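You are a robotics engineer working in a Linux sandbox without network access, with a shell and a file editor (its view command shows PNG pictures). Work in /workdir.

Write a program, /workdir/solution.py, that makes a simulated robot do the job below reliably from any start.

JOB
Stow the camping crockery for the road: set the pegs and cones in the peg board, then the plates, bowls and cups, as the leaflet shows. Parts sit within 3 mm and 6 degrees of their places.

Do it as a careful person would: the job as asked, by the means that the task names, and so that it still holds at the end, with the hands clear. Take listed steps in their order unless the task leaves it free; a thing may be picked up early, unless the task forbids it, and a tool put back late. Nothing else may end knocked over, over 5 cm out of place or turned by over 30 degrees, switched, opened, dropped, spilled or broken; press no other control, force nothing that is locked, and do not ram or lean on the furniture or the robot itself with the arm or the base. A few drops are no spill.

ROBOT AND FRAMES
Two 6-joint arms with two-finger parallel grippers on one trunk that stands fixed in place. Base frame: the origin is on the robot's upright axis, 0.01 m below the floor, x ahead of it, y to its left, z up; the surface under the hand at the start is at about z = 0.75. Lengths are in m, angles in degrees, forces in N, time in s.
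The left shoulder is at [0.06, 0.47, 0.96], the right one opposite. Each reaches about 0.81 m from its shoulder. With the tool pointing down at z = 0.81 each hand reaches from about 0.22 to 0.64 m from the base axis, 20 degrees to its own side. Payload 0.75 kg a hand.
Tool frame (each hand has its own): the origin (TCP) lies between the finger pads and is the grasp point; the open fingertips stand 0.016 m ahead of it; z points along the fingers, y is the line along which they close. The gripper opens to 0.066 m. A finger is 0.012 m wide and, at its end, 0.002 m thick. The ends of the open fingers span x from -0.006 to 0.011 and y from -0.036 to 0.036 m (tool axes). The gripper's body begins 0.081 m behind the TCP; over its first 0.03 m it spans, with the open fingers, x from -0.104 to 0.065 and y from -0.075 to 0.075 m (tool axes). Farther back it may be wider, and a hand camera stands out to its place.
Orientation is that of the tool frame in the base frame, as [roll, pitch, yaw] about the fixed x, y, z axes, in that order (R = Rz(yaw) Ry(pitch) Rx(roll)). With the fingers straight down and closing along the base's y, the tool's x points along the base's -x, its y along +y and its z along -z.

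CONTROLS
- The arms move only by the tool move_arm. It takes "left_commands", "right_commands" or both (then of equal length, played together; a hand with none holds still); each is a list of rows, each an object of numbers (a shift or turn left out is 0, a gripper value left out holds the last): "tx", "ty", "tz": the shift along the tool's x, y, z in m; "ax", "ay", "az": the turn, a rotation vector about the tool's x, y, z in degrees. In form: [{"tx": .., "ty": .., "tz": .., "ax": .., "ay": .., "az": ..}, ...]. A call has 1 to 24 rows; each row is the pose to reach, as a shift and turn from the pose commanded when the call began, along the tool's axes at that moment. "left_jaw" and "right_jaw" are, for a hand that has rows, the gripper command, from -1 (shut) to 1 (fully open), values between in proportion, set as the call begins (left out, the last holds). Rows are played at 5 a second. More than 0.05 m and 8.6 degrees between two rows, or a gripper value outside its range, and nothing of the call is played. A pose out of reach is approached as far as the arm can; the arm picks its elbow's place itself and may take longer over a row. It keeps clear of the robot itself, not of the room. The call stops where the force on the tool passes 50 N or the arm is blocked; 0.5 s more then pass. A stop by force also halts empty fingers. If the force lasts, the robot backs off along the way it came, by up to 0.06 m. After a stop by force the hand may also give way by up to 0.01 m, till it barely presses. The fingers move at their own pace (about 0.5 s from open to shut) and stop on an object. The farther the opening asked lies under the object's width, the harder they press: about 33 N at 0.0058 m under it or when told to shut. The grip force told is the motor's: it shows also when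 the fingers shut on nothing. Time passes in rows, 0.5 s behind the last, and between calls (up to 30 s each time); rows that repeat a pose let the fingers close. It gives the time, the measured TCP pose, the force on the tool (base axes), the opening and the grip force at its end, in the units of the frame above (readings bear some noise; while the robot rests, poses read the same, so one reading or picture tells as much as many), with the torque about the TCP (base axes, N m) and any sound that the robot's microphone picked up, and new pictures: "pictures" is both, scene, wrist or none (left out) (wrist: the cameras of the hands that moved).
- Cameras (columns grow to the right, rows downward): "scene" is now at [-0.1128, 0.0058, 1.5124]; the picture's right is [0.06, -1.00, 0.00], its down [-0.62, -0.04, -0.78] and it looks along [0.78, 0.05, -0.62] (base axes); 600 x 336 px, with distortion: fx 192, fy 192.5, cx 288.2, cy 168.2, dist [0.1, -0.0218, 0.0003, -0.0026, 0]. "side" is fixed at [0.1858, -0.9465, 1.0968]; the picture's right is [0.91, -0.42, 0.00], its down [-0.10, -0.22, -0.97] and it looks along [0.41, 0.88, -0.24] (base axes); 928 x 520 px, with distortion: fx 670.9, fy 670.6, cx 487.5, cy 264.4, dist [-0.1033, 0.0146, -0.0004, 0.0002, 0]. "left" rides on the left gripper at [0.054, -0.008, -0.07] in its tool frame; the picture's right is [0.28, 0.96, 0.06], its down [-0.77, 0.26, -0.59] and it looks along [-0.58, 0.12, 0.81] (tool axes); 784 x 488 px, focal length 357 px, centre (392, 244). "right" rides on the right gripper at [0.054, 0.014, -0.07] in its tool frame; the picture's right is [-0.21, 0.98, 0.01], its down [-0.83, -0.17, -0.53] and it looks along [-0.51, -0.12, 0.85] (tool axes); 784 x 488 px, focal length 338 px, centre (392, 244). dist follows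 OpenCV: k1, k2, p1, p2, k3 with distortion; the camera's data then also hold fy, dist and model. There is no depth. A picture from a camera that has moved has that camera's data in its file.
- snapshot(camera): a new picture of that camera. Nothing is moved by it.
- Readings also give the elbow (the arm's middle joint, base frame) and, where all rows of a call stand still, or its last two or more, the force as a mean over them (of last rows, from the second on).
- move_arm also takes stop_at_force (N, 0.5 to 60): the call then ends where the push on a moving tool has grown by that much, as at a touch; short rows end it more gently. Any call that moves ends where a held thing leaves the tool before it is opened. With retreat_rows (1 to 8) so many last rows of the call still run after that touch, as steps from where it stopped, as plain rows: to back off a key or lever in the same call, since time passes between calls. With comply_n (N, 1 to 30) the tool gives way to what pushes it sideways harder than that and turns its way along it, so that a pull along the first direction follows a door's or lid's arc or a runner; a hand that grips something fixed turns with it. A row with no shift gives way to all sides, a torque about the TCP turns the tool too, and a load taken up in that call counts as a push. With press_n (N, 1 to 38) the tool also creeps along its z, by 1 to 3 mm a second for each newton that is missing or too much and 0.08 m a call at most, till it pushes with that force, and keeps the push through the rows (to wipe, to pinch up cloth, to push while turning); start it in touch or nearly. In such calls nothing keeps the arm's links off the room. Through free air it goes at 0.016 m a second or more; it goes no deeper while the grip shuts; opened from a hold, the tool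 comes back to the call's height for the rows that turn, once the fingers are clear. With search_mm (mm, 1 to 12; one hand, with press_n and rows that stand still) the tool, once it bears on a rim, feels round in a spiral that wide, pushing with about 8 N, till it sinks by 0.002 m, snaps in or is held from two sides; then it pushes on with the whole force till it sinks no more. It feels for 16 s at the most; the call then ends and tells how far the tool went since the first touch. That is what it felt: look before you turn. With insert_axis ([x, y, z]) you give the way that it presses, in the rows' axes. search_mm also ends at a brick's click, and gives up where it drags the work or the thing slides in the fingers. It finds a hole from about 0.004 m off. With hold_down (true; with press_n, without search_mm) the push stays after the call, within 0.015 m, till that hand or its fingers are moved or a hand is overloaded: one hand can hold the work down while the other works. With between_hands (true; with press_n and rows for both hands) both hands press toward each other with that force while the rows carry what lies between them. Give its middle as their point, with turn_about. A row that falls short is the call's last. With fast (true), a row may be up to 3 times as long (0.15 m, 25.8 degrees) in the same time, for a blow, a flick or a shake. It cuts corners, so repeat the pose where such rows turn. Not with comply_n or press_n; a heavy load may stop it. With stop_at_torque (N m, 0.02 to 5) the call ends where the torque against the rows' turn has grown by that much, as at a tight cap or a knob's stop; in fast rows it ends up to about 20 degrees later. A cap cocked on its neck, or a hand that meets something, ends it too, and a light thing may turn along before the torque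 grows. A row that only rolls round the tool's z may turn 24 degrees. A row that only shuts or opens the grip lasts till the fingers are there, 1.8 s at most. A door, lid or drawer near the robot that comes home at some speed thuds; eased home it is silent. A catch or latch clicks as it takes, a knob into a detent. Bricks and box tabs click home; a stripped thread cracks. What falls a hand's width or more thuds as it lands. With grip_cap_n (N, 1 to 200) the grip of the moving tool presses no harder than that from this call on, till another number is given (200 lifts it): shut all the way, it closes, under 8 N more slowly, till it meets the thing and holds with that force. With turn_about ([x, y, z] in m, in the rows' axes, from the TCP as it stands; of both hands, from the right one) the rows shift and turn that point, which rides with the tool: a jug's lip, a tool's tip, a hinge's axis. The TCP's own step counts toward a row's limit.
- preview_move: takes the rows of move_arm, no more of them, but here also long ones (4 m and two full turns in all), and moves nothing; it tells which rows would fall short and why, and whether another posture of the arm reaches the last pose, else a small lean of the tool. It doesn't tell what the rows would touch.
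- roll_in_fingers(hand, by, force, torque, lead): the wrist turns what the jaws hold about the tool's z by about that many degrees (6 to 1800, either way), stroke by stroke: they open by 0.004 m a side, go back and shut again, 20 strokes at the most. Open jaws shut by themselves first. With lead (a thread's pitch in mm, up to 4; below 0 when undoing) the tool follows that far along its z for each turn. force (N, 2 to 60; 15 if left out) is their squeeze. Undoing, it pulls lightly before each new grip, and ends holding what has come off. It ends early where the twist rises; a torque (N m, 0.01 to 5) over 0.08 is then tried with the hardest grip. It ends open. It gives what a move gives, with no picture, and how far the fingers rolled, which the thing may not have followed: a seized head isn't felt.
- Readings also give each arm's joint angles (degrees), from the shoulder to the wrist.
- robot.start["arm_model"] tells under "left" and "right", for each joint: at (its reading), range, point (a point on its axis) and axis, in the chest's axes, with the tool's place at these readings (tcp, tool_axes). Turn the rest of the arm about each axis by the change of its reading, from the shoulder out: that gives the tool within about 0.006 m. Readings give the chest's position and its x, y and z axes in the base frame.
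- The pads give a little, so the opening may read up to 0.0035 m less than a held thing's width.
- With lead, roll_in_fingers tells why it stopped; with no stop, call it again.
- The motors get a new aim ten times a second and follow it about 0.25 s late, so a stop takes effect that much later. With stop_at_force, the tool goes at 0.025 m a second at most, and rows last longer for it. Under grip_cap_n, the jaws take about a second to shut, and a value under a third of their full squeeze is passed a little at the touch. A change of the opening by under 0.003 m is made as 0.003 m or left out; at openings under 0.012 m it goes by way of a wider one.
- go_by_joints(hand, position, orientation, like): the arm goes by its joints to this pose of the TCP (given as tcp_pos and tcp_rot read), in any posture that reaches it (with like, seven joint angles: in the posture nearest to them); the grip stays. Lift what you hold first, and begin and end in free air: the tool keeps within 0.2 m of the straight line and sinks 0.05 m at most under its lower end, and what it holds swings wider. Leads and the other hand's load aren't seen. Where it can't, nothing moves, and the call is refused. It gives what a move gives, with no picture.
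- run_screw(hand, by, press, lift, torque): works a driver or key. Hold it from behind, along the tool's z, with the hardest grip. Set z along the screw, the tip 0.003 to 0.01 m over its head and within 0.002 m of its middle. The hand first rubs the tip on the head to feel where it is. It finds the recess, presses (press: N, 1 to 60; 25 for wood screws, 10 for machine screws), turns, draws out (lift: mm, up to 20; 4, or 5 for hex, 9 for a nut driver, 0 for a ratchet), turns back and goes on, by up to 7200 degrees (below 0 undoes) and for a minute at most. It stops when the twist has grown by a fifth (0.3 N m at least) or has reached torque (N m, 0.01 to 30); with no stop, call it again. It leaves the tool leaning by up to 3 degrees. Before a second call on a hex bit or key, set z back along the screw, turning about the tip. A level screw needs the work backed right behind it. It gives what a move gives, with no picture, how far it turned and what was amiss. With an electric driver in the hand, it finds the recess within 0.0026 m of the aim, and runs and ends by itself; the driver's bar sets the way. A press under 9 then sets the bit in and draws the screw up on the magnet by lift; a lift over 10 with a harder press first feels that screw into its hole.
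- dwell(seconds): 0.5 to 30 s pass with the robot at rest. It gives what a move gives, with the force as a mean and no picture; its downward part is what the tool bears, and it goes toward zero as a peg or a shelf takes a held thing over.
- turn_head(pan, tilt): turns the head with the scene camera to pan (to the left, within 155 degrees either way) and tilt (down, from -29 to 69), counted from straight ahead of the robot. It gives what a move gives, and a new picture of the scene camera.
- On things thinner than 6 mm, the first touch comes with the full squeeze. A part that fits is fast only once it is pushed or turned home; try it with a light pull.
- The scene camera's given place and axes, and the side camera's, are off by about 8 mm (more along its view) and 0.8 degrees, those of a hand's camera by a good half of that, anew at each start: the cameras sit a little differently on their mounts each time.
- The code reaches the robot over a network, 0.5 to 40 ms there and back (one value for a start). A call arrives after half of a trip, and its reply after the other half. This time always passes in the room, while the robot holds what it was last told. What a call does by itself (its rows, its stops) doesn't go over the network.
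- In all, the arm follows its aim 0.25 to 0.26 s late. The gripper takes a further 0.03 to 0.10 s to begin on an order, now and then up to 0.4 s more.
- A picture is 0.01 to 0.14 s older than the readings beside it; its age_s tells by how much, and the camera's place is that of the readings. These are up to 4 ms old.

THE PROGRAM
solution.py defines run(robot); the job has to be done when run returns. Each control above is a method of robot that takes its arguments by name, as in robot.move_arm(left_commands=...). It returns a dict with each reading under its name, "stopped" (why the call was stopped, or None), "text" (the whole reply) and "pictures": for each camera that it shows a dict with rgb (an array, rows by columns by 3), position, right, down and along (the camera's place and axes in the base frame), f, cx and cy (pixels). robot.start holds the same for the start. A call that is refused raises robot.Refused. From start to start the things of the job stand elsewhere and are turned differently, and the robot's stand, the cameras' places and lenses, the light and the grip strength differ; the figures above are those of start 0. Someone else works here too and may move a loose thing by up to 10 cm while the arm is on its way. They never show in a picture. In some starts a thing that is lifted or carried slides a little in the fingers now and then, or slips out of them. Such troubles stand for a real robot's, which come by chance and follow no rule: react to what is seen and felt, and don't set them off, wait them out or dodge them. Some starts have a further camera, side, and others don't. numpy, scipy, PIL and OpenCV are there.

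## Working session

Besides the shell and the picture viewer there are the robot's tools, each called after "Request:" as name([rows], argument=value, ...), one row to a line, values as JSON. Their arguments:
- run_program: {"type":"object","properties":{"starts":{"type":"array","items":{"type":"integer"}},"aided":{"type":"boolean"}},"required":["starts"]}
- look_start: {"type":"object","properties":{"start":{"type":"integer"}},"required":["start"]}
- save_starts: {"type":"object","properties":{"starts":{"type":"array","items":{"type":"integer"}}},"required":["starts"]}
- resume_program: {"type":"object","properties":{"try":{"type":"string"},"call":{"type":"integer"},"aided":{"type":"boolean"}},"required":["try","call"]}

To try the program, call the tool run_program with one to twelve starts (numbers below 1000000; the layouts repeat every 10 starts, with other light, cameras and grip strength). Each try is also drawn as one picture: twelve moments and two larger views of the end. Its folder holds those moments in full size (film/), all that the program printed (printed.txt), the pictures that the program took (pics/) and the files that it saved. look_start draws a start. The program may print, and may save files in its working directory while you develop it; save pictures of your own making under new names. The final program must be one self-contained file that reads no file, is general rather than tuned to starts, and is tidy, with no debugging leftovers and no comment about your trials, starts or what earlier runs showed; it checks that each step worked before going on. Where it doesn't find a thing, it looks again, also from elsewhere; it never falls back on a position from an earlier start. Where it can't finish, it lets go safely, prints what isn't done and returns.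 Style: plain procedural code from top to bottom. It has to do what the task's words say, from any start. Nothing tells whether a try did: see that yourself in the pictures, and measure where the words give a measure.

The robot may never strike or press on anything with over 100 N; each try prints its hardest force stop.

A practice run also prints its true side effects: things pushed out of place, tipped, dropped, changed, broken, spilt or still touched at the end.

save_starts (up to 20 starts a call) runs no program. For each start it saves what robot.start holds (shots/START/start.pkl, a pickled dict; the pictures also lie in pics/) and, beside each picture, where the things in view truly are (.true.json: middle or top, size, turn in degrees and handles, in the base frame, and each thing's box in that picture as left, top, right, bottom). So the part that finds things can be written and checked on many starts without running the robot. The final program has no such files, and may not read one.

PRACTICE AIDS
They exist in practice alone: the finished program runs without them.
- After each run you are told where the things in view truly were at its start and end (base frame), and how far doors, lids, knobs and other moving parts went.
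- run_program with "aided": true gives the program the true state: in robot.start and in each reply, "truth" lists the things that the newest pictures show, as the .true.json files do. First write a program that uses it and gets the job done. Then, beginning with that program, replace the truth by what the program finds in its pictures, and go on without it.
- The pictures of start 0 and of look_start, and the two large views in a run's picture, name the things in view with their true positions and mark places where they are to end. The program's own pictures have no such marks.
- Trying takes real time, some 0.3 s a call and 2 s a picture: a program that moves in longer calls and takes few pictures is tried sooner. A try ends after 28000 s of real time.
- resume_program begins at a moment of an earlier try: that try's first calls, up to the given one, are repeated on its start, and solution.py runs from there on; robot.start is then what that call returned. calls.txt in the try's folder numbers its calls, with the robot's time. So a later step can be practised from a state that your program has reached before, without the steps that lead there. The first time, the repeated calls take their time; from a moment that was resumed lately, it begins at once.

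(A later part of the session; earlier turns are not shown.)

```bash
cd /workdir && cat src/c_*.py
```

```text
# ---------------------------------------------------------------- pictures

def camera_frame(picture):
    axes = Rotation.from_matrix(np.c_[picture['right'], picture['down'], picture['along']]).as_matrix()
    return frame(picture['position'], axes)


def project(view, points, pose=None):
    pose = view.pose if pose is None else pose
    local = (points - pose[:3, 3]) @ pose[:3, :3]
    return local[..., :2] / np.maximum(local[..., 2:], 1e-3) * view.f + view.centre


def on_level(view, pixels, height):
    rays = np.c_[(pixels - view.centre) / view.f, np.ones(len(pixels))] @ view.pose[:3, :3].T
    return view.pose[:3, 3] + rays * (height - view.pose[2, 3]) / np.minimum(rays[:, 2:], -1e-3)


def sample(image, pixels, outside=0):
    """The image's values at pixel positions given in an array of any shape."""
    flat = np.clip(pixels.reshape(-1, 2), -9, 9999).astype(np.float32)
    padded = np.r_[flat, np.zeros((1024 - len(flat) % 1024, 2), np.float32)].reshape(-1, 1024, 2)
    values = cv2.remap(image, padded, None, cv2.INTER_LINEAR, borderValue=(outside,) * 4)
    return values.reshape((-1,) + image.shape[2:])[:len(flat)].reshape(pixels.shape[:-1] + image.shape[2:])


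def finger_points(points, gap, side):
    return (points + [0, gap / 2, 0]) * [1, side, 1]


def fill_hull(mask, pixels, value):
    cv2.fillConvexPoly(mask, cv2.convexHull(np.clip(pixels, -20000, 20000).round().astype(np.int32)), value)


def hand_view(w, arm, picture):
    view = Record(arm=arm, rgb=picture['rgb'].astype(np.float32), f=picture['f'], joints=arm.joints,
                  centre=np.array([picture['cx'], picture['cy']]) - 0.5, pose=arm.pose @ arm.mount, maps={})
    clear = np.ones(view.rgb.shape[:2], np.float32)
    for each in w.arms:
        for points in [finger_points(part, each.gap, side) for side in (-1, 1) for part in (FINGER_END, FINGER_ROOT)]:
            points = transform(each.pose, points)
            if each is arm or transform(inv(view.pose), points)[:, 2].min() > 0.01:
                fill_hull(clear, project(view, points), 0)
    view.clear = cv2.erode(clear, np.ones((7, 7)), borderValue=0)
    return view


def snapshot(w, arm):
    return hand_view(w, arm, w.robot.snapshot(camera=arm.name)['pictures'][arm.name])


def find_edges(image, pixels, normals, reach):
    """How far along each normal the strongest nearby edge lies, and its strength."""
    steps = np.arange(-reach - 1.5, reach + 1.6, 0.5)
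    line = pixels[:, None] + steps[:, None] * normals[:, None]
    along = normals[:, None, ::-1] * [1, -1]
    profile = sum(sample(image, line + k * along) for k in (-1.2, 0, 1.2)) / 3
    slope = norm((profile[:, 3:] - profile[:, :-3]).reshape(len(pixels), len(steps) - 3, -1), axis=2) / 1.5
    places = (steps[3:] + steps[:-3])[1:-1] / 2
    before, here, after = slope[:, :-2], slope[:, 1:-1], slope[:, 2:]
    peaks = here * ((here >= before) & (here > after))
    best = np.arange(len(pixels)), np.argmax(np.sqrt(peaks) * (1 - 0.6 * (places / reach) ** 2), axis=1)
    bend = np.minimum(before[best] - 2 * here[best] + after[best], -1e-6)
    return places[best[1]] + np.clip(0.25 * (before[best] - after[best]) / bend, -0.25, 0.25), peaks[best]


def pixel_motion(view, points, shifts):
    """How the points' pixels move (points, 2, ways) when they are shifted in several ways (points, ways, 3)."""
    local = ((points - view.pose[:3, 3]) @ view.pose[:3, :3])[:, None]
    change = shifts @ view.pose[:3, :3]
    depth = np.maximum(local[..., 2:], 1e-3)
    return (view.f * (change[..., :2] - local[..., :2] * change[..., 2:] / depth) / depth).transpose(0, 2, 1)


def rigid_shifts(points, pivot, axes=np.eye(3)):
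    """The points' shifts for a unit move along, and a unit turn about, each of the axes (rows)."""
    return np.concatenate([np.broadcast_to(axes, (len(points), 3, 3)), np.cross(axes, (points - pivot)[:, None])], 1)


# ---------------------------------------------------------------- the board and calibration

def hole_places(board, scale, holes=HOLES):
    holes = np.array(holes, float)
    return transform(board, PITCH * scale * np.c_[holes[:, 1] - 1.5, 2.5 - holes[:, 0], np.zeros(len(holes))])


def hole_place(w, hole):
    return hole_places(w.board, w.scale, [hole])[0]


def dark_spots(view, height):
    """The centres of hole-sized dark spots in wood at the given height."""
    red = cv2.GaussianBlur(view.rgb[:, :, 0], (0, 0), 0.7)
    around = cv2.morphologyEx(red, cv2.MORPH_CLOSE, np.ones((45, 45)))
    contours, _ = cv2.findContours((red < 0.62 * around).astype(np.uint8), cv2.RETR_LIST, cv2.CHAIN_APPROX_NONE)
    spots = []
    for contour in contours:
        x, y, width, tall = cv2.boundingRect(contour)
        box = np.s_[max(y - 3, 0):y + tall + 3, max(x - 3, 0):x + width + 3]
        if not 7 <= len(contour) <= 220 or view.clear[box].mean() < 0.9 or min(x, y) < 3:
            continue
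        patch = view.rgb[box]
        ring = np.r_[patch[0], patch[-1], patch[:, 0], patch[:, -1]]
        wood = np.median(ring, axis=0)
        if wood[0] < 1.1 * wood[2] or wood[1] < 0.45 * wood[0] or ring[:, 0].min() < 0.7 * wood[0]:
            continue
        if cv2.contourArea(contour) < 0.85 * cv2.contourArea(cv2.convexHull(contour)) - 2:
            continue
        darkness = np.clip((0.8 - red[box] / wood[0]) / 0.3, 0, 1)
        moments = cv2.moments(darkness)
        if moments['m00'] < 5:
            continue
        pixel = np.array([moments['m10'], moments['m01']]) / moments['m00'] + [x - 3, y - 3]
        corners = on_level(view, pixel + np.array([[0, 0], [1, 0], [0, 1]]), height)
        area = moments['m00'] * norm(np.cross(corners[1] - corners[0], corners[2] - corners[0]))
        if 0.5 < area / (np.pi * HOLE_RADIUS ** 2) < 2.2:
            spots.append(pixel)
    return np.array(spots).reshape(-1, 2)


def number_holes(view, spots, height):
    """Number the spots of an empty board by where their lattice ends: (hole indices, pixels) or None."""
    places, members = on_level(view, spots, height)[:, :2], np.zeros(len(spots), bool)
    for seed in places:
        steps = [places[np.argmin(norm(places - seed - step, axis=1))] - seed for step in ([0, -PITCH], [PITCH, 0])]
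        if max(norm(steps[0] - [0, -PITCH]), norm(steps[1] - [PITCH, 0])) > 0.6 * PITCH or abs(np.linalg.det(steps)) < 1e-3:
            continue
        cells = (places - seed) @ inv(steps)
        for span in (1.5, 2.5, 3.5, 5.5, 5.5):
            good = (norm(cells - cells.round(), axis=1) < 0.17) & (np.abs(cells).max(1) < span)
            mapping = np.linalg.lstsq(np.c_[places, np.ones(len(places))][good], cells[good].round(), rcond=None)[0]
            cells = places @ mapping[:2] + mapping[2]
        if good.sum() > members.sum():
            members, lattice = good, cells[good].round()
    if members.sum() < 8 or (np.ptp(lattice, axis=0) < 2).any():
        return None
    to_picture, scores = cv2.findHomography(lattice, spots[members], cv2.RANSAC, 2)[0], {}
    if to_picture is None:
        return None
    for hole in HOLES:
        window = np.median(lattice, axis=0).round() - hole + HOLES
        shown = sample(view.clear, cv2.perspectiveTransform(window[None], to_picture)[0]) > 0.9
        found = norm(window[:, None] - lattice, axis=2).min(1) < 0.5
        scores[tuple(window[0])] = found.sum() - 0.7 * (shown & ~found).sum()
    second, first = sorted(scores, key=scores.get)[-2:]
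    cells = (lattice - first).astype(int)
    inside = ((cells >= 0) & (cells <= HOLES[-1])).all(1)
    return (cells[inside] @ [1, 6], spots[members][inside]) if scores[first] > scores[second] + 1.5 else None


def fit_camera(view, points, pixels, doubt):
    """The camera pose that shows the points at the pixels, what they tell of it, and the misfits."""
    fitted, total = Record(**vars(view)), np.zeros(6)
    prior = np.diag(np.repeat([doubt, doubt / 0.25], 3) ** -2.0)
    for round_ in range(7):
        misfit = pixels - project(fitted, points)
        slopes = -pixel_motion(fitted, points, rigid_shifts(points, fitted.pose[:3, 3], fitted.pose[:3, :3].T))
        weights = 1 / (0.25 ** 2 + (norm(misfit, axis=1) ** 2 / 4 if round_ > 1 else np.zeros(len(points))))
        told = np.einsum('n,nai,naj->ij', weights, slopes, slopes)
        total += np.linalg.solve(told + prior, np.einsum('n,nai,na->i', weights, slopes, misfit) - prior @ total)
        fitted.pose = view.pose @ small_move(total)
    return fitted.pose, told, norm(pixels - project(fitted, points), axis=1)


def near_grid(w, view, spots, slack):
    """Pair spots with holes that are expected within slack of them: (hole indices, pixels) or None."""
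    if len(spots) < 2:
        return None
    holes = hole_places(w.board, w.scale)
    gaps = (holes[None] - on_level(view, spots, w.board[2, 3])[:, None])[..., :2]
    shifts = gaps[norm(gaps, axis=2) < slack]
    if len(shifts) < 2:
        return None
    width = max(0.003, slack / 3)
    shift = shifts[np.argmax(np.exp(-(norm(shifts[:, None] - shifts, axis=2) / width) ** 2).sum(1))]
    distances = norm(gaps - shift, axis=2) / width
    for limit in (6, 3, 1.5):
        good, nearest = distances.min(1) < 1, distances.argmin(1)
        if good.sum() < 2:
            return None
        pose = fit_camera(view, holes[nearest[good]], spots[good], slack / 3)[0]
        distances = norm(project(view, holes, pose)[None] - spots[:, None], axis=2) / limit
    good = distances.min(1) < 1
    return (distances.argmin(1)[good], spots[good]) if good.sum() >= 2 else None


def find_finger_edges(arm, views):
    """The camera's lens, points on the open fingers' outline, where they are seen, and the outline's normals."""
    brightest = np.max([view.rgb.mean(2) for view in views], axis=0)
    points, normals = [], []
    for side in (-1, 1):
        corners = finger_points(FINGER_END, OPENING, side)
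        for a, b, first, last in ((0, 1, 0.3, 0.7), (1, 5, 0.12, 0.55), (2, 6, 0.1, 0.5)):
            along = unit(np.diff(project(views[0], corners[[a, b]], arm.mount), axis=0)[0])
            points += [corners[a] + part * (corners[b] - corners[a]) for part in np.linspace(first, last, 6)]
            normals += [[along[1], -along[0]]] * 6
    points, normals = np.array(points), np.array(normals)
    pixels = project(views[0], points, arm.mount)
    offsets, strengths = find_edges(brightest, pixels, normals, 14)
    good = strengths > 0.5 * np.median(strengths)
    return Record(f=views[0].f, centre=views[0].centre), points[good], (pixels + offsets[:, None] * normals)[good], normals[good]


CALIBRATION_DOUBT = np.r_[DEG * np.array([1.2, 0.3, 0.3, 3, 1.5, 3]), [0.003, 0.003, 0.005], [0.5 * DEG] * 3, [0.002] * 3]


def calibrate(w):
    """Fit the board's place and scale, the joints' zero errors and the cameras' mounts to all sightings."""
    def adopt(x):
        w.board, w.scale = frame(x[:3], rotation(UP * x[3])), x[4]
        for arm, own in zip(w.arms, x[5:].reshape(2, -1) * CALIBRATION_DOUBT):
            arm.offsets, arm.mount, arm.base_shift = own[:6], arm.given_mount @ small_move(own[6:12]), own[12:]

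    def misfit(x):
        adopt(x)
        parts = [x[5:], [(x[2] - TABLE_Z - BOARD_THICKNESS) / 0.01, (x[4] - 1) / 0.06]]
        for arm in w.arms:
            for seen in arm.sightings:
                camera = w.board @ frame(seen.on_board[:3, 3] * w.scale, seen.on_board[:3, :3])
                parts.append(seen.weight @ as_six(inv(camera) @ true_pose(arm, seen.joints) @ arm.mount))
            if arm.finger_edges:
                lens, points, pixels, normals = arm.finger_edges
                parts.append(((project(lens, points, arm.mount) - pixels) * normals).sum(1))
        return np.concatenate(parts)

    fit = least_squares(misfit, w.calibration, loss='soft_l1', f_scale=3, x_scale='jac', max_nfev=40)
    w.calibration = fit.x
    w.fit = fit  #DEV
    adopt(fit.x)
    for arm in w.arms:
        arm.pose = true_pose(arm, arm.joints)


def sight_board(w, arm, view):
    """Add a picture of the board to the calibration, if its holes can be told apart."""
    spots = dark_spots(view, w.board[2, 3])
    match = near_grid(w, view, spots, 0.024) if len(arm.sightings) > 3 else number_holes(view, spots, w.board[2, 3])
    if match is None or len(match[0]) < 5:
        print('no match', arm.name, len(spots))  #DEV
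        return
    pose, told, misfit = fit_camera(view, hole_places(w.board, w.scale)[match[0]], match[1], 0.1)
    if np.median(misfit) < 0.6:
        on_board = inv(w.board) @ pose
        on_board[:3, 3] /= w.scale
        spread = inv(told + 100 * np.eye(6)) + np.diag(np.repeat([0.25 * MM, 0.05 * DEG], 3) ** 2)
        if not any(each.sightings for each in w.arms):
            w.calibration[:4] = as_six(view.pose @ inv(on_board))[[0, 1, 2, 5]]
        arm.sightings.append(Record(joints=view.joints, on_board=on_board, weight=np.linalg.cholesky(inv(spread)).T))
        calibrate(w)
    print('sight', arm.name, len(spots), len(match[0]), 'misfit %.2f' % np.median(misfit), 'off', as_six(inv(view.pose) @ pose) / [MM, MM, MM, DEG, DEG, DEG])  #DEV
```

```bash
cd /workdir && cat src/d_*.py
```

```text
# ---------------------------------------------------------------- finding the parts

# Each part's outer profile (radius, height) as it is stowed, from the face that it rests on.
PROFILES = {'peg': [(6.1, 0), (6.1, 65.4), (2.6, 70.3)], 'cone': [(21.8, 0), (21.8, 12), (16.9, 36)],
            'plate': [(54.7, 0), (69.9, 25.6)], 'bowl': [(29.2, 0), (46.8, 47.2)], 'cup': [(30.7, 0), (24.7, 71.1)]}
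FLOORS = {'plate': (51.7, 3.9), 'bowl': (26.6, 4.2)}
HUES = {'teal': (175, 40), 'orange': (21, 18), 'red': (5, 19), 'yellow': (43, 17), 'blue': (220, 30)}
KIT = [('plate', 'teal', 2), ('bowl', 'orange', 2), ('cup', 'red', 1), ('cup', 'yellow', 1), ('cup', 'blue', 1),
       ('cone', 'grey', 3), ('peg', 'white', 8)]
RESTING_TILTS = {'peg': (0, 75, 90, 90, 105), 'cone': (0, 38, 101, 101, 180), 'plate': (0, 0, 12, 30),
                 'bowl': (0, 0, 20, 70), 'cup': (0, 20, 95, 95)}
NESTING = {'plate': 0.007, 'bowl': 0.0102}
FAINT = 15
STANDING = np.array([1, 1, 0.1, 0, 0, 0])
SLIDING = np.array([1, 1, 1, 0, 0, 0])
LOOSE = np.array([3 * MM] * 3 + [4 * DEG] * 3)


def profile(w, thing):
    return MM * w.scale * np.array(PROFILES[thing.kind])


def outline(w, thing, view, poses, count):
    """Points on the part's visible edges at each pose, their pixels and the edges' normals."""
    shape = profile(w, thing)
    eye = np.einsum('nji,nj->ni', poses[:, :3, :3], view.pose[:3, 3] - poses[:, :3, 3])
    facing, distance = np.arctan2(eye[:, 1:2], eye[:, :1]), norm(eye[:, :2], axis=1, keepdims=True) + 1e-6
    spacing = (2 * shape[-1, 1] + np.pi * (shape[0, 0] + 2 * shape[-1, 0])) / count
    points, tangents, halves = [], [], []

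    def on_shape(angle, radius, height):
        return np.stack(np.broadcast_arrays(radius * np.cos(angle), radius * np.sin(angle), height), -1)

    for low, high in zip(shape, shape[1:]):
        rise = high - low
        halves.append(np.arccos(np.clip((low[0] + rise[0] * (eye[:, 2:] - low[1]) / rise[1]) / distance, -1, 1)))
        steps = int(norm(rise) / spacing) + 1
        radii, heights = (low + (np.arange(steps)[:, None] + 0.5) / steps * rise).T
        for angle in (facing - halves[-1], facing + halves[-1]):
            points.append(on_shape(angle, radii, heights))
            tangents.append(on_shape(angle, rise[0] + 0 * radii, rise[1]) * (np.sin(halves[-1]) > 0.2)[..., None])
    for end, open_to_eye, arc in ((0, eye[:, 2:] < 0, np.pi), (-1, eye[:, 2:] > shape[-1, 1], 2 * np.pi)):
        half, steps = np.where(open_to_eye, np.pi, halves[end]), int(arc * shape[end, 0] / spacing) + 2
        angle = facing + half * np.linspace(-1, 1, 2 * steps + 1)[1::2]
        points.append(on_shape(angle, *shape[end]))
        tangents.append(on_shape(angle + np.pi / 2, 1.0 * (half > 0.2), 0))
    if thing.kind in DISHES:
        for under in [other for other in w.things if other.kind == thing.kind and other.place and other is not thing]:
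            apart = norm(under.pose[:2, 3] - poses[:, :2, 3], axis=1)[:, None, None] > 0.02
            tangents = [tangent * (apart | (point[..., 2:] > shape[-1, 1] - NESTING[thing.kind])) for point, tangent in zip(points, tangents)]
        angle = facing + np.linspace(0, 2 * np.pi, count // 2, endpoint=False)
        points.append(on_shape(angle, *MM * w.scale * np.array(FLOORS[thing.kind])))
        sight = eye[:, None] - points[-1]
        at_rim = points[-1] + sight * (shape[-1, 1] - points[-1][..., 2:]) / np.maximum(sight[..., 2:], MM)
        tangents.append(on_shape(angle + np.pi / 2, 1.0 * (norm(at_rim[..., :2], axis=2) < shape[-1, 0] - 0.006), 0))
    points = np.concatenate(points, 1) @ poses[:, :3, :3].transpose(0, 2, 1) + poses[:, None, :3, 3]
    tangents = unit(np.concatenate(tangents, 1)) @ poses[:, :3, :3].transpose(0, 2, 1)
    pixels = project(view, points)
    return points, pixels, unit(project(view, points + 0.1 * MM * tangents) - pixels)[..., ::-1] * [1, -1]


def surface(shape, pose, count=24):
    angles = np.linspace(0, 2 * np.pi, count, endpoint=False)
    return transform(pose, (shape[:, None, [0, 0, 1]] * np.c_[np.cos(angles), np.sin(angles), np.ones(count)]).reshape(-1, 3))


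def middle(w, thing, pose=None):
    return transform(thing.pose if pose is None else pose, UP * profile(w, thing)[-1, 1] / 2)


def colour_map(view, colour):
    """Where the picture may show the given colour."""
    if colour not in view.maps:
        hue, saturation, value = cv2.split(cv2.cvtColor(cv2.GaussianBlur(view.rgb, (0, 0), 1.2) / 255, cv2.COLOR_RGB2HSV))
        light = np.percentile(value[view.clear > 0], 75)
        if colour == 'white':
            mask = (saturation < 0.48) & (value > 0.36 * light)
        elif colour == 'grey':
            mask = (saturation < 0.35) & (value < 0.62 * light)
        else:
            centre, width = HUES[colour]
            mask = (np.abs((hue - centre + 180) % 360 - 180) < width) & (saturation > (0.15 if centre > 90 else 0.5))
        view.maps[colour] = mask.astype(np.uint8)
    return view.maps[colour]


def edge_map(view):
    """Each pixel's edge direction as a doubled angle's cosine and sine, faded where the edge is faint."""
    if 'edges' not in view.maps:
        soft = cv2.GaussianBlur(view.rgb, (0, 0), 0.9)
        across, down = cv2.Sobel(soft, -1, 1, 0) / 8, cv2.Sobel(soft, -1, 0, 1) / 8
        parts = np.dstack([(across ** 2 - down ** 2).sum(2), (2 * across * down).sum(2), (across ** 2 + down ** 2).sum(2)])
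        parts = cv2.GaussianBlur(parts, (0, 0), 0.8)
        view.maps['edges'] = parts[..., :2] / (parts[..., 2:] + FAINT)
    return view.maps['edges']


def skin(w, thing, pose, margin=0.0):
    """Points all over the part's side."""
    shape = profile(w, thing)
    heights = np.linspace(0, shape[-1, 1], 7)
    return surface(np.c_[np.interp(heights, shape[:, 1], shape[:, 0]) + margin, heights], pose)


def open_to_view(w, view, thing, pose):
    """Where neither the fingers nor a nearer part cover a part at this pose."""
    mask, eye, own = view.clear.copy(), view.pose[:3, 3], skin(w, thing, pose)
    for other in w.things:
        if other is not thing and other.pose is not None:
            points = skin(w, other, other.pose, 1.5 * MM)
            offset = points.mean(0) - own.mean(0)
            if norm(offset[:2]) < 0.012 or points[:, 2].min() > own[:, 2].max() or points[:, 2].max() < own[:, 2].mean():
                nearer = offset[2] > 0
            else:
                nearer = norm((points.mean(0) - eye)[:2]) < norm((own.mean(0) - eye)[:2])
            ahead = points[(points - eye) @ view.pose[:3, 2] > 0.003]
            if nearer and len(ahead):
                fill_hull(mask, project(view, ahead), 0)
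    return mask


def showing(w, thing, views, pose):
    """The views that show most of a part at this pose from near by."""
    chosen = []
    for view in views:
        _, pixels, normals = (each[0] for each in outline(w, thing, view, pose[None], 40))
        edge = norm(normals, axis=1)
        if sample(open_to_view(w, view, thing, pose), pixels) @ edge > 0.55 * edge.sum() and norm((view.pose - pose)[:3, 3]) < 0.5:
            chosen.append(view)
    return chosen


def likeness(w, thing, views, poses):
    """From 0 to 1, how well the views show the part's outline and colour at each pose."""
    if len(poses) > 3000:
        return np.concatenate([likeness(w, thing, views, some) for some in np.array_split(poses, len(poses) // 2000 + 1)])
    shape = profile(w, thing)
    core = surface(np.array([shape[0] * 0.6 + [0, 0.2 * shape[-1, 1]], shape[-1] * [0.6, 0.85]]), np.eye(4), 5)
    core = core @ poses[:, :3, :3].transpose(0, 2, 1) + poses[:, None, :3, 3]
    total, weight = np.zeros(len(poses)), np.full(len(poses), 0.15)
    for view in views:
        mask = open_to_view(w, view, thing, poses[0]) if len(poses) == 1 else view.clear
        pixels = project(view, core)
        shown = sample(mask, pixels)
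        coloured = (sample(colour_map(view, thing.colour), pixels) * shown).sum(1) / (shown.sum(1) + 0.01)
        shown, likely = shown.mean(1), coloured > 0.45
        if likely.any():
            _, pixels, normals = outline(w, thing, view, poses[likely], 36)
            seen = sample(mask, pixels) * norm(normals, axis=2)
            doubled = np.stack([normals[..., 0] ** 2 - normals[..., 1] ** 2, 2 * normals.prod(2)], 2)
            along = np.maximum((sample(edge_map(view), pixels) * doubled).sum(2), 0) ** 2
            shown[likely] = seen.sum(1) / (norm(normals, axis=2).sum(1) + 0.01)
            total[likely] += (shown ** 2 * coloured)[likely] * (along * seen).sum(1) / (seen.sum(1) + 0.01)
        weight += shown ** 2
    return total / weight


def fit_part(w, thing, views, pose, doubt, reaches=(8, 5, 3, 2, 2), axes=np.eye(3), pivot=None):
    """Move the pose till the outline lies on the views' edges; gives it and the share of the outline that does."""
    total, start = np.zeros(6), pose
    pivot = pose[:3, 3] if pivot is None else pivot
    masks = [open_to_view(w, view, thing, pose) for view in views]
    prior = np.diag(np.maximum(doubt, 1e-6) ** -2.0)
    for reach in reaches:
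        slopes, offsets, firm = [], [], []
        for view, mask in zip(views, masks):
            points, pixels, normals = (each[0] for each in outline(w, thing, view, pose[None], 110))
            seen = sample(mask, pixels) * norm(normals, axis=1) > 0.9
            if seen.sum() > 8:
                offset, strength = find_edges(view.rgb, pixels[seen], normals[seen], reach)
                motion = pixel_motion(view, points[seen], rigid_shifts(points[seen], pivot + total[:3] @ axes, axes))
                slopes.append(np.einsum('na,nai->ni', normals[seen], motion))
                offsets.append(offset)
                firm.append(strength ** 2 / (strength ** 2 + 25))
        if not slopes:
            return start, 0.0
        slopes, offsets, firm, step = np.concatenate(slopes), np.concatenate(offsets), np.concatenate(firm), np.zeros(6)
        for width in (reach, reach / 2, reach / 3):
            weighted = slopes.T * firm / (1 + ((offsets - slopes @ step) / width) ** 2) ** 2 / 2
            step = np.linalg.solve(weighted @ slopes + prior, weighted @ offsets - prior @ total)
        total += step
        pose = shifted(turn_about(pivot, total[3:] @ axes) @ start, total[:3] @ axes)
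    return pose, np.sum((np.abs(offsets - slopes @ step) < 1.3) & (firm > 0.4)) / max(len(firm), 24)


def best_fit(w, thing, views, starts, doubt, **options):
    """Fit from one starting pose after another, till a fit is clearly right."""
    best = starts[0], 0.0
    for start in starts:
        fit = fit_part(w, thing, views, start, doubt, (12, 8, 5, 3, 2, 2), **options)
        if fit[1] > best[1] + 0.04:
            best = fit
        if best[1] > 0.84:
            break
    return best


def landmarks(w, view):
    """The holes, pegs and cones that a view shows on the board: their places in the board's frame, and their pixels."""
    holes, spots = near_grid(w, view, dark_spots(view, w.board[2, 3]), 0.011) or ([], [])
    points, pixels = list(hole_places(w.board, w.scale)[holes]), list(spots)
    for thing in w.things if len(holes) < 8 else []:
        if thing.place and thing.kind in PINNED:
            pose, share = fit_part(w, thing, [view], thing.place.pose, SLIDING * 1.5 * MM, (6, 3, 2))
            if share > 0.85:
                points.append(middle(w, thing, thing.place.pose))
                pixels.append(project(view, middle(w, thing, pose)))
    view.fix = '%d+%d' % (len(holes), len(points) - len(holes))  #DEV
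    return transform(inv(w.board), np.reshape(points, (-1, 3))), np.reshape(pixels, (-1, 2))


def lies_over(pose, half, places):
    return (np.abs(transform(inv(pose), places)[..., :2]) < half).all(-1)


def move_board(w, motion):
    """The board lies loose: take its places and what is on it along when it has moved."""
    for thing in w.things:
        if thing.pose is not None and not thing.holder and lies_over(w.board, BOARD_HALF * w.scale, thing.pose[:3, 3]):
            thing.pose = motion @ thing.pose
    for place in w.places + w.spare_holes:
        place.pose = motion @ place.pose
    w.board = motion @ w.board


def anchored(w, views):
    """Let the board follow what the views show of it, then correct each view's pose by the board."""
    for view in views:
        view.pose = true_pose(view.arm, view.joints) @ view.arm.mount
    sighted = [(view, points, pixels) for view in views for points, pixels in [landmarks(w, view)] if len(points)]
    told, pull = np.diag(np.array([0.9 * MM, 0.9 * MM, 0.2 * DEG]) ** -2), np.zeros(3)
    for view, points, pixels in sighted:
        places = transform(w.board, points)
        slopes = pixel_motion(view, places, rigid_shifts(places, w.board[:3, 3])[:, [0, 1, 5]])
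        weight = 1 / (1.5 + len(points))
        told += weight * np.einsum('nai,naj->ij', slopes, slopes)
        pull += weight * np.einsum('nai,na->i', slopes, pixels - project(view, places))
    x, y, turn = np.linalg.solve(told, pull)
    move_board(w, shifted(turn_about(w.board[:3, 3], UP * turn), [x, y, 0]))
    for view, points, pixels in sighted:
        before = view.pose  #DEV
        view.pose = fit_camera(view, transform(w.board, points), pixels, 0.0008)[0]
        c = transform(w.board, points).mean(0); view.fix += str(six(transform(view.pose @ inv(before), c) - c))  #DEV
    return views


def both_views(w):
    return anchored(w, [snapshot(w, arm) for arm in w.arms])


def level_under(w, places):
    """The height of the table, or of the board or holder on it, under each place."""
    on_wood = np.any([lies_over(pose, half, places) for pose, half in [(w.board, BOARD_HALF * w.scale)] + w.holders], axis=0)
    return w.board[2, 3] - BOARD_THICKNESS * w.scale * ~on_wood


def spread_poses(low, high, step, height):
    x, y = np.meshgrid(np.arange(low[0], high[0], step), np.arange(low[1], high[1], step))
    poses = np.tile(np.eye(4), (x.size, 1, 1))
    poses[:, :3, 3] = np.c_[x.ravel(), y.ravel(), np.full(x.size, height)]
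    return poses


def best_poses(poses, scores, count, apart):
    chosen, scores = [], scores.copy()
    while len(chosen) < count and scores.max() > 0.1:
        chosen.append(poses[scores.argmax()])
        scores[norm(poses[:, :2, 3] - chosen[-1][:2, 3], axis=1) < apart] = 0
    return np.array(chosen)


def coarser(view, factor):
    rgb, clear = (cv2.resize(image, None, fx=1 / factor, fy=1 / factor, interpolation=cv2.INTER_AREA) for image in (view.rgb, view.clear))
    return Record(rgb=rgb, clear=clear, pose=view.pose, f=view.f / factor, centre=(view.centre + 0.5) / factor - 0.5, maps={})


def resting_poses(w, thing, places):
    """A pose in which the part may stand or lie, with its middle over each of the places."""
    shape, count = profile(w, thing), len(places)
    tilts, headings = w.random.choice(RESTING_TILTS[thing.kind], count) * DEG, w.random.uniform(0, 2 * np.pi, count)
    poses = np.tile(np.eye(4), (count, 1, 1))
    poses[:, :3, :3] = Rotation.from_euler('ZY', np.c_[headings, tilts]).as_matrix()
    poses[:, :2, 3] = places[:, :2] - poses[:, :2, 2] * shape[-1, 1] / 2
    lifts = 0.04 * w.random.random(count) ** 4
    poses[:, 2, 3] = level_under(w, places) + lifts + (np.c_[np.sin(tilts), -np.cos(tilts)] @ shape.T).max(1)
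    return poses


def jiggled(w, thing, poses, size):
    shape = profile(w, thing)
    moves = np.tile(np.eye(4), (len(poses), 1, 1))
    moves[:, :3, :3] = Rotation.from_rotvec(w.random.normal(0, size / norm(shape[-1] * [1, 0.5]), (len(poses), 3))).as_matrix()
    moves[:, :3, 3] = w.random.normal(0, size, (len(poses), 3)) + (UP - moves[:, :3, 2]) * shape[-1, 1] / 2
    return poses @ moves


def is_another(w, thing, poses):
    """Which of the poses are those of a like part that is known."""
    known = np.reshape([middle(w, other) for other in w.things if other.colour == thing.colour and other.pose is not None], (-1, 3))
    middles = poses[:, :3, 3] + poses[:, :3, 2] * profile(w, thing)[-1, 1] / 2
    return (norm(middles[:, None] - known, axis=2) < (0.004 if thing.kind in DISHES else 0.012)).any(1)


def search(w, thing, views, centre, reach):
    """Seek a part in any attitude round a place, from coarse to fine; gives its pose or None."""
    poses = resting_poses(w, thing, centre + w.random.uniform(-reach, reach, (30000, 3)))
    for factor in (4, 4, 3, 2, 2, 1, 1):
        shown = [coarser(view, min(factor, 2) if thing.kind == 'peg' else factor) for view in views]
        scores = sum(likeness(w, thing, [view], poses) for view in shown)
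        best = best_poses(poses, scores * ~is_another(w, thing, poses), 12 * factor, 0.006)
        if not len(best):
            return None
        poses = np.r_[best, jiggled(w, thing, np.repeat(best, 120, 0), factor * 0.8 * MM)]
    for pose in best:
        pose, share = fit_part(w, thing, views, pose, LOOSE, (5, 3, 2, 2))
        score = likeness(w, thing, views, pose[None])[0]
        print('  search', thing.colour, six(middle(w, thing, pose) - centre), pose[:3, 2], '%.2f %.2f' % (score, share), is_another(w, thing, pose[None]))  #DEV
        if share > 0.72 and score > 0.2 and not is_another(w, thing, pose[None])[0]:
            return pose
    return None
```

```bash
cd /workdir && cat src/e_*.py src/f_*.py
```

```text
# ---------------------------------------------------------------- keeping clear

def box_points(low, high, counts):
    return np.stack(np.meshgrid(*map(np.linspace, low, high, counts)), -1).reshape(-1, 3)


def hand_points(arm, gap):
    """Points over the fingers, the gripper's body and its camera, in the tool frame."""
    finger = np.concatenate([np.linspace(part[:4], part[4:], 6) for part in (FINGER_END, FINGER_ROOT[[0, 1, 2, 3, 4, 6, 5, 7]])])
    finger = np.concatenate([finger, (finger[:, ::2] + finger[:, 1::2]) / 2], 1).reshape(-1, 3)
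    camera = arm.given_mount[:3, 3] + box_points([-0.006, -0.011, -0.02], [0.018, 0.011, 0.003], (3, 3, 3))
    return np.r_[finger_points(finger, gap, 1), finger_points(finger, gap, -1), camera,
                 box_points([-0.025, -0.075, -0.1], [0.028, 0.075, -0.078], (4, 9, 2)),
                 box_points([-0.035, -0.035, -0.23], [0.035, 0.035, -0.11], (3, 3, 5)),
                 box_points([-0.106, -0.023, -0.142], [-0.05, 0.023, -0.095], (4, 3, 3))]


def distance_to(shape, pose, points):
    """How far the points lie outside a turned shape."""
    local = transform(inv(pose), points)
    section = np.stack([norm(local[..., :2], axis=-1), local[..., 2]], -1)
    corners = np.r_[[[0, 0]], shape, [[0, shape[-1, 1]]]]
    sides = np.diff(corners, axis=0)
    offsets = section[..., None, :] - corners[:-1]
    depth = (offsets * unit(sides[:, ::-1] * [1, -1])).sum(-1).max(-1)
    along = np.clip((offsets * sides).sum(-1) / (sides ** 2).sum(-1), 0, 1)
    return np.where(depth < 0, depth, norm(offsets - along[..., None] * sides, axis=-1).min(-1))


def partner(w, arm):
    return w.arms[arm is w.arms[0]]


def swept_points(arm, poses, gap, load=np.zeros((0, 3))):
    points = np.r_[hand_points(arm, gap), load]
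    return np.concatenate([transform(pose, points) for pose in poses])


def gap_between(points, others):
    return cKDTree(others).query(points, distance_upper_bound=0.06)[0].min()


def gap_to_parts(w, points, spared=()):
    low, least = points[points[:, 2] < w.board[2, 3] + 0.13], 0.03
    for thing in w.things:
        if thing.pose is not None and not thing.holder and all(thing is not each for each in spared):
            shape = profile(w, thing)
            near = low[norm(low - middle(w, thing), axis=1) < norm(shape.max(0) * [1, 0.5]) + least]
            if len(near):
                least = min(least, distance_to(shape, thing.pose, near).min())
    return least


def posture(arm, pose):
    """The joints for a pose, and how awkward they are: 0 at ease, infinite out of reach."""
    wrist = wrist_offset(arm, pose)
    if not 0.19 < norm(wrist[:2]) <= norm(wrist) < REACH:
        return None, np.inf
    azimuth, rise, bend = np.arctan2(wrist[1], wrist[0]), np.arcsin(wrist[2] / norm(wrist)), np.arccos(norm(wrist) / 0.606)
    turn = (tool_pose(wrist, azimuth, np.pi / 2 + rise - bend)[:3, :3].T @ pose[:3, :3])
    twist = np.arctan(turn[1, 2] * turn[0, 2] / (turn[0, 2] ** 2 + 1e-3 * (abs(turn[1, 2]) < 0.03) + 1e-9))
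    turn = rotation(-UP * twist) @ turn
    joints = np.array([azimuth, 78.7 * DEG - rise - bend, 11.3 * DEG + 2 * bend, twist,
                       np.arctan2(turn[0, 2], turn[2, 2]), np.arctan2(turn[1, 0], turn[1, 1])])
    joints = joints * [-arm.side, 1, 1, -arm.side, 1, -arm.side] - arm.offsets
    if (np.abs(joints - arm.limits.mean(1)) > np.diff(arm.limits)[:, 0] / 2 - 4 * DEG).any() or abs(twist) > 75 * DEG:
        return None, np.inf
    strain = max(0, norm(wrist) - 0.555) / 0.03, max(0, 0.27 - norm(wrist)) / 0.08, twist / (45 * DEG), joints[5] / (250 * DEG)
    return joints, np.square(strain).sum()


def crowding(w, arm, poses, gap, spared=()):
    """0 where the hand keeps well clear of the parts and the table at these poses, 7 where it touches."""
    points = swept_points(arm, poses, gap)
    fingertips = np.tile(hand_points(arm, gap)[:, 2] > -0.02, len(poses))
    room = min(gap_to_parts(w, points, spared), (points[:, 2] + 0.011 * fingertips - level_under(w, points)).min())
    return (max(0, 0.013 - room) / 0.005) ** 2


def cheapest(options, further_cost):
    """The (cost, option) pair that costs least once the further cost is added."""
    best = np.inf, None
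    for cost, option in sorted(options, key=first_of):
        if cost < best[0]:
            best = min(best, (cost + further_cost(option), option), key=first_of)
    return best


def load_points(w, arm):
    if not arm.held:
        return np.zeros((0, 3))
    shape = profile(w, arm.held)
    underside = [[HOLE_RADIUS, -PIN * w.scale]] if arm.held.kind in PINNED else np.outer([0.3, 0.65], shape[0])
    return np.r_[surface(np.array(underside), arm.grip), skin(w, arm.held, arm.grip)]


def route(w, arm, final):
    """A path to the final joints, on the lowest way that keeps clear of the parts."""
    goal, load = true_pose(arm, final), load_points(w, arm)
    for level in w.board[2, 3] + np.arange(0.05, 0.27, 0.015):
        ends = [shifted(pose, UP * max(0, level - pose[2, 3])) for pose in (arm.pose, goal)]
        first, last = (joints_for(arm, within_reach(arm, end), near) for end, near in zip(ends, (arm.joints, final)))
        count = int(norm(pose_error(*ends) / np.repeat([0.03, 0.11], 3))) + 2
        points = swept_points(arm, [true_pose(arm, joints) for joints in np.linspace(first, last, 3 * count)], arm.gap, load)
        if gap_to_parts(w, points) > 0.014 and points[:, 2].min() > w.board[2, 3] + 0.016:
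            break
    across = [first + (last - first) * (1 - np.cos(angle)) / 2 for angle in np.linspace(0, np.pi, count + 1)[1:]]
    return line_path(arm, arm.joints, ends[0]) + across + line_path(arm, last, goal)


def park(w, arm, at_most=1.0):
    """Go to the hand's resting place, or at most so far toward it."""
    rest = tool_pose([0.32, 0.47 * arm.side, 1.03], 0, 0)
    distance = norm(rest[:3, 3] - arm.pose[:3, 3])
    if distance > 0.03:
        follow(w, arm, route(w, arm, arm.joints + min(1, at_most / distance) * (posture(arm, rest)[0] - arm.joints)))


def travel(w, arm, goal, yielding=None):
    """Go to the goal; while the hands would meet, the yielding one (else the other one) first draws back."""
    other, seed = partner(w, arm), posture(arm, goal)[0]
    if seed is None:
        raise Trouble('a place is out of reach')
    for _ in range(6):
        path = route(w, arm, joints_for(arm, goal, seed))
        points = swept_points(arm, [true_pose(arm, joints) for joints in path], arm.gap, load_points(w, arm))
        if gap_between(points, swept_points(other, [other.pose], other.gap, load_points(w, other))) > 0.03:
            return follow(w, arm, path)
        park(w, yielding or other, 0.12)
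    raise Trouble('the other hand is in the way')


def look_at(w, arm, point, distance=0.27, tilt=22, turn=0, passing=()):
    """Aim the hand's camera at a point, from where nothing stands between them and clear of the other hand and the poses that it passes."""
    def hindrance(pose):
        sight = np.linspace(point, (pose @ arm.mount)[:3, 3], 50)
        gaps = [distance_to(profile(w, thing), thing.pose, sight) for thing in w.things if thing.pose is not None and not thing.holder]
        near = gap_between(swept_points(arm, [pose], OPENING), avoid) < 0.045
        return sum(3 * (gap.min() < 0.012 < gap[0]) for gap in gaps) + 50 * near + crowding(w, arm, [pose], OPENING)

    other, options = partner(w, arm), []
    avoid = swept_points(other, [other.pose, *passing], OPENING, load_points(w, other))
    for swing, lean, far in product(range(-60, 61, 12), range(-20, 50, 8), distance + np.array([0, 0.04, 0.09, 0.16])):
        pose = tool_pose(point, bearing(arm, point) + swing * DEG, lean * DEG)
        pose = shifted(pose, point - transform(pose @ arm.mount, far * unit(np.array([0, -0.2, 1]))))
        if pose[2, 3] > w.board[2, 3] + 0.1:
            options.append((((swing - turn) / 30) ** 2 + ((lean - tilt) / 20) ** 2 + (far - distance) / 0.06 + posture(arm, pose)[1], pose))
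    cost, pose = cheapest(options, hindrance)
    if cost > 50:
        print('cannot look')  #DEV
        return False
    if arm.gap < 0.06 and not arm.held:
        set_jaw(w, arm, OPENING, 1)
    if norm(pose_error(pose, arm.pose) * [1, 1, 1, 0.2, 0.2, 0.2]) > 0.015:
        travel(w, arm, pose, yielding=arm)
    return True


# ---------------------------------------------------------------- the leaflet and the first look

def plan_in_panel(view, corners):
    """Read a four-cornered drawing as the board from above: how sure the reading is, and each colour's hole."""
    board = np.float32([[-175, 120], [175, 120], [175, -126], [-175, -126]])
    to_picture = cv2.getPerspectiveTransform(board, corners.astype(np.float32))
    angles = np.arange(24) * np.pi / 12

    def ring(radius):
        points = (np.array(HOLES)[:, None] - [2.5, 1.5]) * PITCH / MM + radius * np.c_[np.cos(angles), np.sin(angles)]
        return np.log(sample(view.rgb, cv2.perspectiveTransform(points, to_picture)) + 12)

    wood = np.median(ring(37)[:6].reshape(-1, 3), axis=0)
    marks = {'teal': (55, [-1, 1, 0], 0.25), 'orange': (38, [1, -1, 0], 0.17), 'blue': (14, [-1, 0, 0], 0.4),
             'red': (14, [1, -1, 0], 0.33), 'yellow': (14, [1, 1, 0], 0.3)}
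    plan, sureness, free = {}, 1, np.ones(len(HOLES))
    for colour, (radius, channels, least) in marks.items():
        shares = ((ring(radius) - wood) @ channels > least).mean(1) * free
        plan[colour] = HOLES[shares.argmax()]
        sureness = min(sureness, shares.max() - np.sort(shares)[-2] * (radius < 20))
        free *= norm(np.subtract(HOLES, plan[colour]), axis=1) * PITCH / MM > 1.5 * radius
    return sureness, plan


def plans_in_view(view):
    soft = cv2.GaussianBlur(view.rgb, (0, 0), 0.8)[:, :, 1:].mean(2)
    drawn = soft < 0.72 * cv2.dilate(cv2.erode(soft, np.ones((3, 3))), np.ones((41, 41)))
    plans = []
    for contour in cv2.findContours(cv2.morphologyEx(drawn.astype(np.uint8), cv2.MORPH_OPEN, np.ones((3, 3))), cv2.RETR_LIST, cv2.CHAIN_APPROX_SIMPLE)[0]:
        hull = cv2.convexHull(contour)
        corners = cv2.approxPolyDP(hull, 0.025 * cv2.arcLength(hull, True), True)[:, 0]
        if len(corners) == 4 and 1200 < cv2.contourArea(hull) < 60000:
            rays = np.c_[(corners - view.centre) / view.f, np.ones(4)] @ view.pose[:3, :3].T
            spread = rays[:, 1:] / rays[:, :1] - np.mean(rays[:, 1:] / rays[:, :1], axis=0)
            plans.append(plan_in_panel(view, corners[np.argsort(np.arctan2(spread[:, 1], spread[:, 0]) % (2 * np.pi))]))
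    return plans


# Camera stations for the survey: x and outward y from the board's middle, z, azimuth inward, tilt, roll.
STATIONS = [(-0.16, 0.13, 1.05, 10, 0, 0), (-0.20, 0.14, 0.98, 30, 22, 0), (-0.10, 0.06, 0.90, 40, 25, 0),
            (-0.17, 0.02, 0.95, 5, 15, 0), (-0.03, 0.20, 0.98, 65, 10, 20), (-0.13, 0.27, 1.04, 15, -10, 0),
            (-0.12, 0.11, 1.00, 20, 5, -60), (0.0, 0.24, 1.04, 15, 5, 0)]


def survey(w, arm):
    """Look at the board and at this arm's side of the table from several stations, calibrating on the way."""
    views = []
    for x, y, z, azimuth, tilt, roll in STATIONS:
        position = [w.board[0, 3] + x, w.board[1, 3] + arm.side * y, z]
        move(w, arm, within_reach(arm, tool_pose(position, -arm.side * azimuth * DEG, tilt * DEG, arm.side * roll * DEG), 0.58))
        views.append(snapshot(w, arm))
        sight_board(w, arm, views[-1])
    if len(arm.sightings) < 3:
        raise Trouble('the peg board was not found')
    for _ in range(2):
        arm.finger_edges = find_finger_edges(arm, views)
        calibrate(w)
    return views


def find_standing(w, views, low, high):
    """Give the parts that are missing the poses, between two corners, at which the views show such parts standing."""
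    coarse = [coarser(view, 2) for view in views]
    for kind, colour, count in KIT:
        missing = [thing for thing in w.things if thing.colour == colour and thing.pose is None]
        if not missing:
            continue
        poses = spread_poses(low, high, 2.7 * MM, w.board[2, 3])
        if kind not in PINNED:
            poses[:, 2, 3] = level_under(w, poses[:, :3, 3])
        for pose in best_poses(poses, likeness(w, missing[0], coarse, poses), 4 * count + 4, 0.012):
            if missing and not is_another(w, missing[0], pose[None])[0]:
                near = spread_poses(pose[:2, 3] - 5 * MM, pose[:2, 3] + 5 * MM, 0.9 * MM, pose[2, 3])
                pose, share = fit_part(w, missing[0], views, near[likeness(w, missing[0], views, near).argmax()], STANDING * 3 * MM, (3, 2))
                score = likeness(w, missing[0], views, pose[None])[0]
                if score > 0.15: print('  cand', colour, six(pose[:3, 3]), '%.2f %.2f' % (score, share))  #DEV
                if score > 0.25 and share > 0.76 and not is_another(w, missing[0], pose[None])[0]:
                    missing.pop().pose = pose


def first_look(w):
    """Calibrate, find the parts and their holders, and read the leaflet."""
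    views = []
    park(w, w.arms[1])
    for arm in w.arms:
        views += survey(w, arm)
        park(w, arm)
    anchored(w, views)
    for arm in w.arms:
        right, left = sorted([w.board[1, 3], 0.54 * arm.side])
        find_standing(w, [view for view in views if view.arm is arm], [0.2, right], [0.86, left])
    for kind in PINNED:
        places = [thing.pose[:2, 3] for thing in w.things if thing.kind == kind and thing.pose is not None]
        if places:
            centre, size, angle = cv2.minAreaRect(np.float32(places))
            w.holders.append((frame([*centre, 0], rotation(UP * angle * DEG)), np.array(size) / 2 + 0.024 * w.scale))
    plans = [plan for view in views for sureness, plan in plans_in_view(view) if sureness > 0.7]
    if not plans:
        raise Trouble('the leaflet could not be read')
    return max(plans, key=plans.count)


def make_world(robot):
    w = Record(robot=robot, arms=[make_arm(robot.start, name) for name in ('left', 'right')], scale=1.0, holders=[],
               places=[], spare_holes=[], random=np.random.default_rng(0), board=frame([0.51, -0.01, TABLE_Z + BOARD_THICKNESS]))
    w.calibration = np.r_[w.board[:3, 3], 0, 1, np.zeros(2 * len(CALIBRATION_DOUBT))]
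    w.things = [Record(kind=kind, colour=colour, pose=None, holder=None, place=None, last=w.board[:3, 3])
                for kind, colour, count in KIT for _ in range(count)]
    return w


# ---------------------------------------------------------------- looking again

def look_round(w, arm, point):
    """Views of a place from three sides, with the other hand out of the way."""
    other = partner(w, arm)
    if norm((other.pose[:3, 3] - point)[:2]) < 0.3:
        park(w, other, 0.3)
    return [snapshot(w, arm) for turn, tilt in ((-40, 25), (0, -5), (40, 25)) if look_at(w, arm, point, 0.3, tilt, turn)]


def find_board(w, views):
    """Find the board by its free holes, however far it has been pushed."""
    spots = np.reshape([spot for view in views for spot in on_level(view, dark_spots(view, w.board[2, 3]), w.board[2, 3])], (-1, 3))
    filled = [thing.place.hole for thing in w.things if thing.place]
    holes, best = hole_places(w.board, w.scale, [hole for hole in HOLES if hole not in filled]), (6, np.eye(4))
    for turn in range(-35, 36) if len(spots) else []:
        turning = turn_about(w.board[:3, 3], UP * turn * DEG)
        shifts = (spots[:, None] - transform(turning, holes)).reshape(-1, 3)
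        votes = cKDTree(shifts).query_ball_point(shifts, 0.003, return_length=True) - norm(shifts, axis=1) / 0.025 - abs(turn) / 10
        best = max(best, (votes.max(), shifted(turning, shifts[votes.argmax()])), key=first_of)
    print('  board', LOG.n, len(spots), best[0], six(pose_error(best[1] @ w.board, w.board)))  #DEV
    if norm(transform(best[1], holes) - holes, axis=1).max() > 0.005:
        move_board(w, best[1])
    return anchored(w, views)


def check_parts(w, views):
    """Measure anew the parts that at least two of the views show well; one that isn't there is lost."""
    for thing in w.things:
        chosen = [] if thing.pose is None or thing.holder else showing(w, thing, views, thing.pose)
        if len(chosen) > 1:
            starts = [shifted(thing.pose, MM * np.array([x, y, 0])) for x, y in product((0, -5, 5), repeat=2)]
            pose, share = best_fit(w, thing, chosen, starts, LOOSE)
            print('  check', thing.colour, thing.place and thing.place.hole, len(chosen), six(pose[:3, 3] - (thing.place or thing).pose[:3, 3]), 'lean %.1f' % (np.arccos(pose[2, 2]) / DEG), '%.2f' % share)  #DEV
            if share > 0.75:
                thing.pose = pose
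            elif share < 0.5:
                lose(thing)


def find_again(w, thing):
    """Look for a part round where it last was, then farther and farther off."""
    stations = [np.array([x, y, w.board[2, 3]]) for x in (0.4, 0.62) for y in np.arange(-0.4, 0.41, 0.2)]
    stations.sort(key=lambda station: norm(station - thing.last))
    for station in [np.r_[thing.last[:2], w.board[2, 3]]] + stations:
        views = anchored(w, look_round(w, w.arms[int(station[1] < 0)], station))
        check_parts(w, views)
        thing.pose = search(w, thing, views, station, 0.15) if len(views) > 1 else None
        if thing.pose is not None:
            [mark(w, v, thing, thing.pose, 'f%d' % i) for i, v in enumerate(views)]; print('  again', LOG.n, thing.colour, six(thing.pose[:3, 3] - thing.last), thing.pose[:3, 2])  #DEV
            return
    thing.last = None
```

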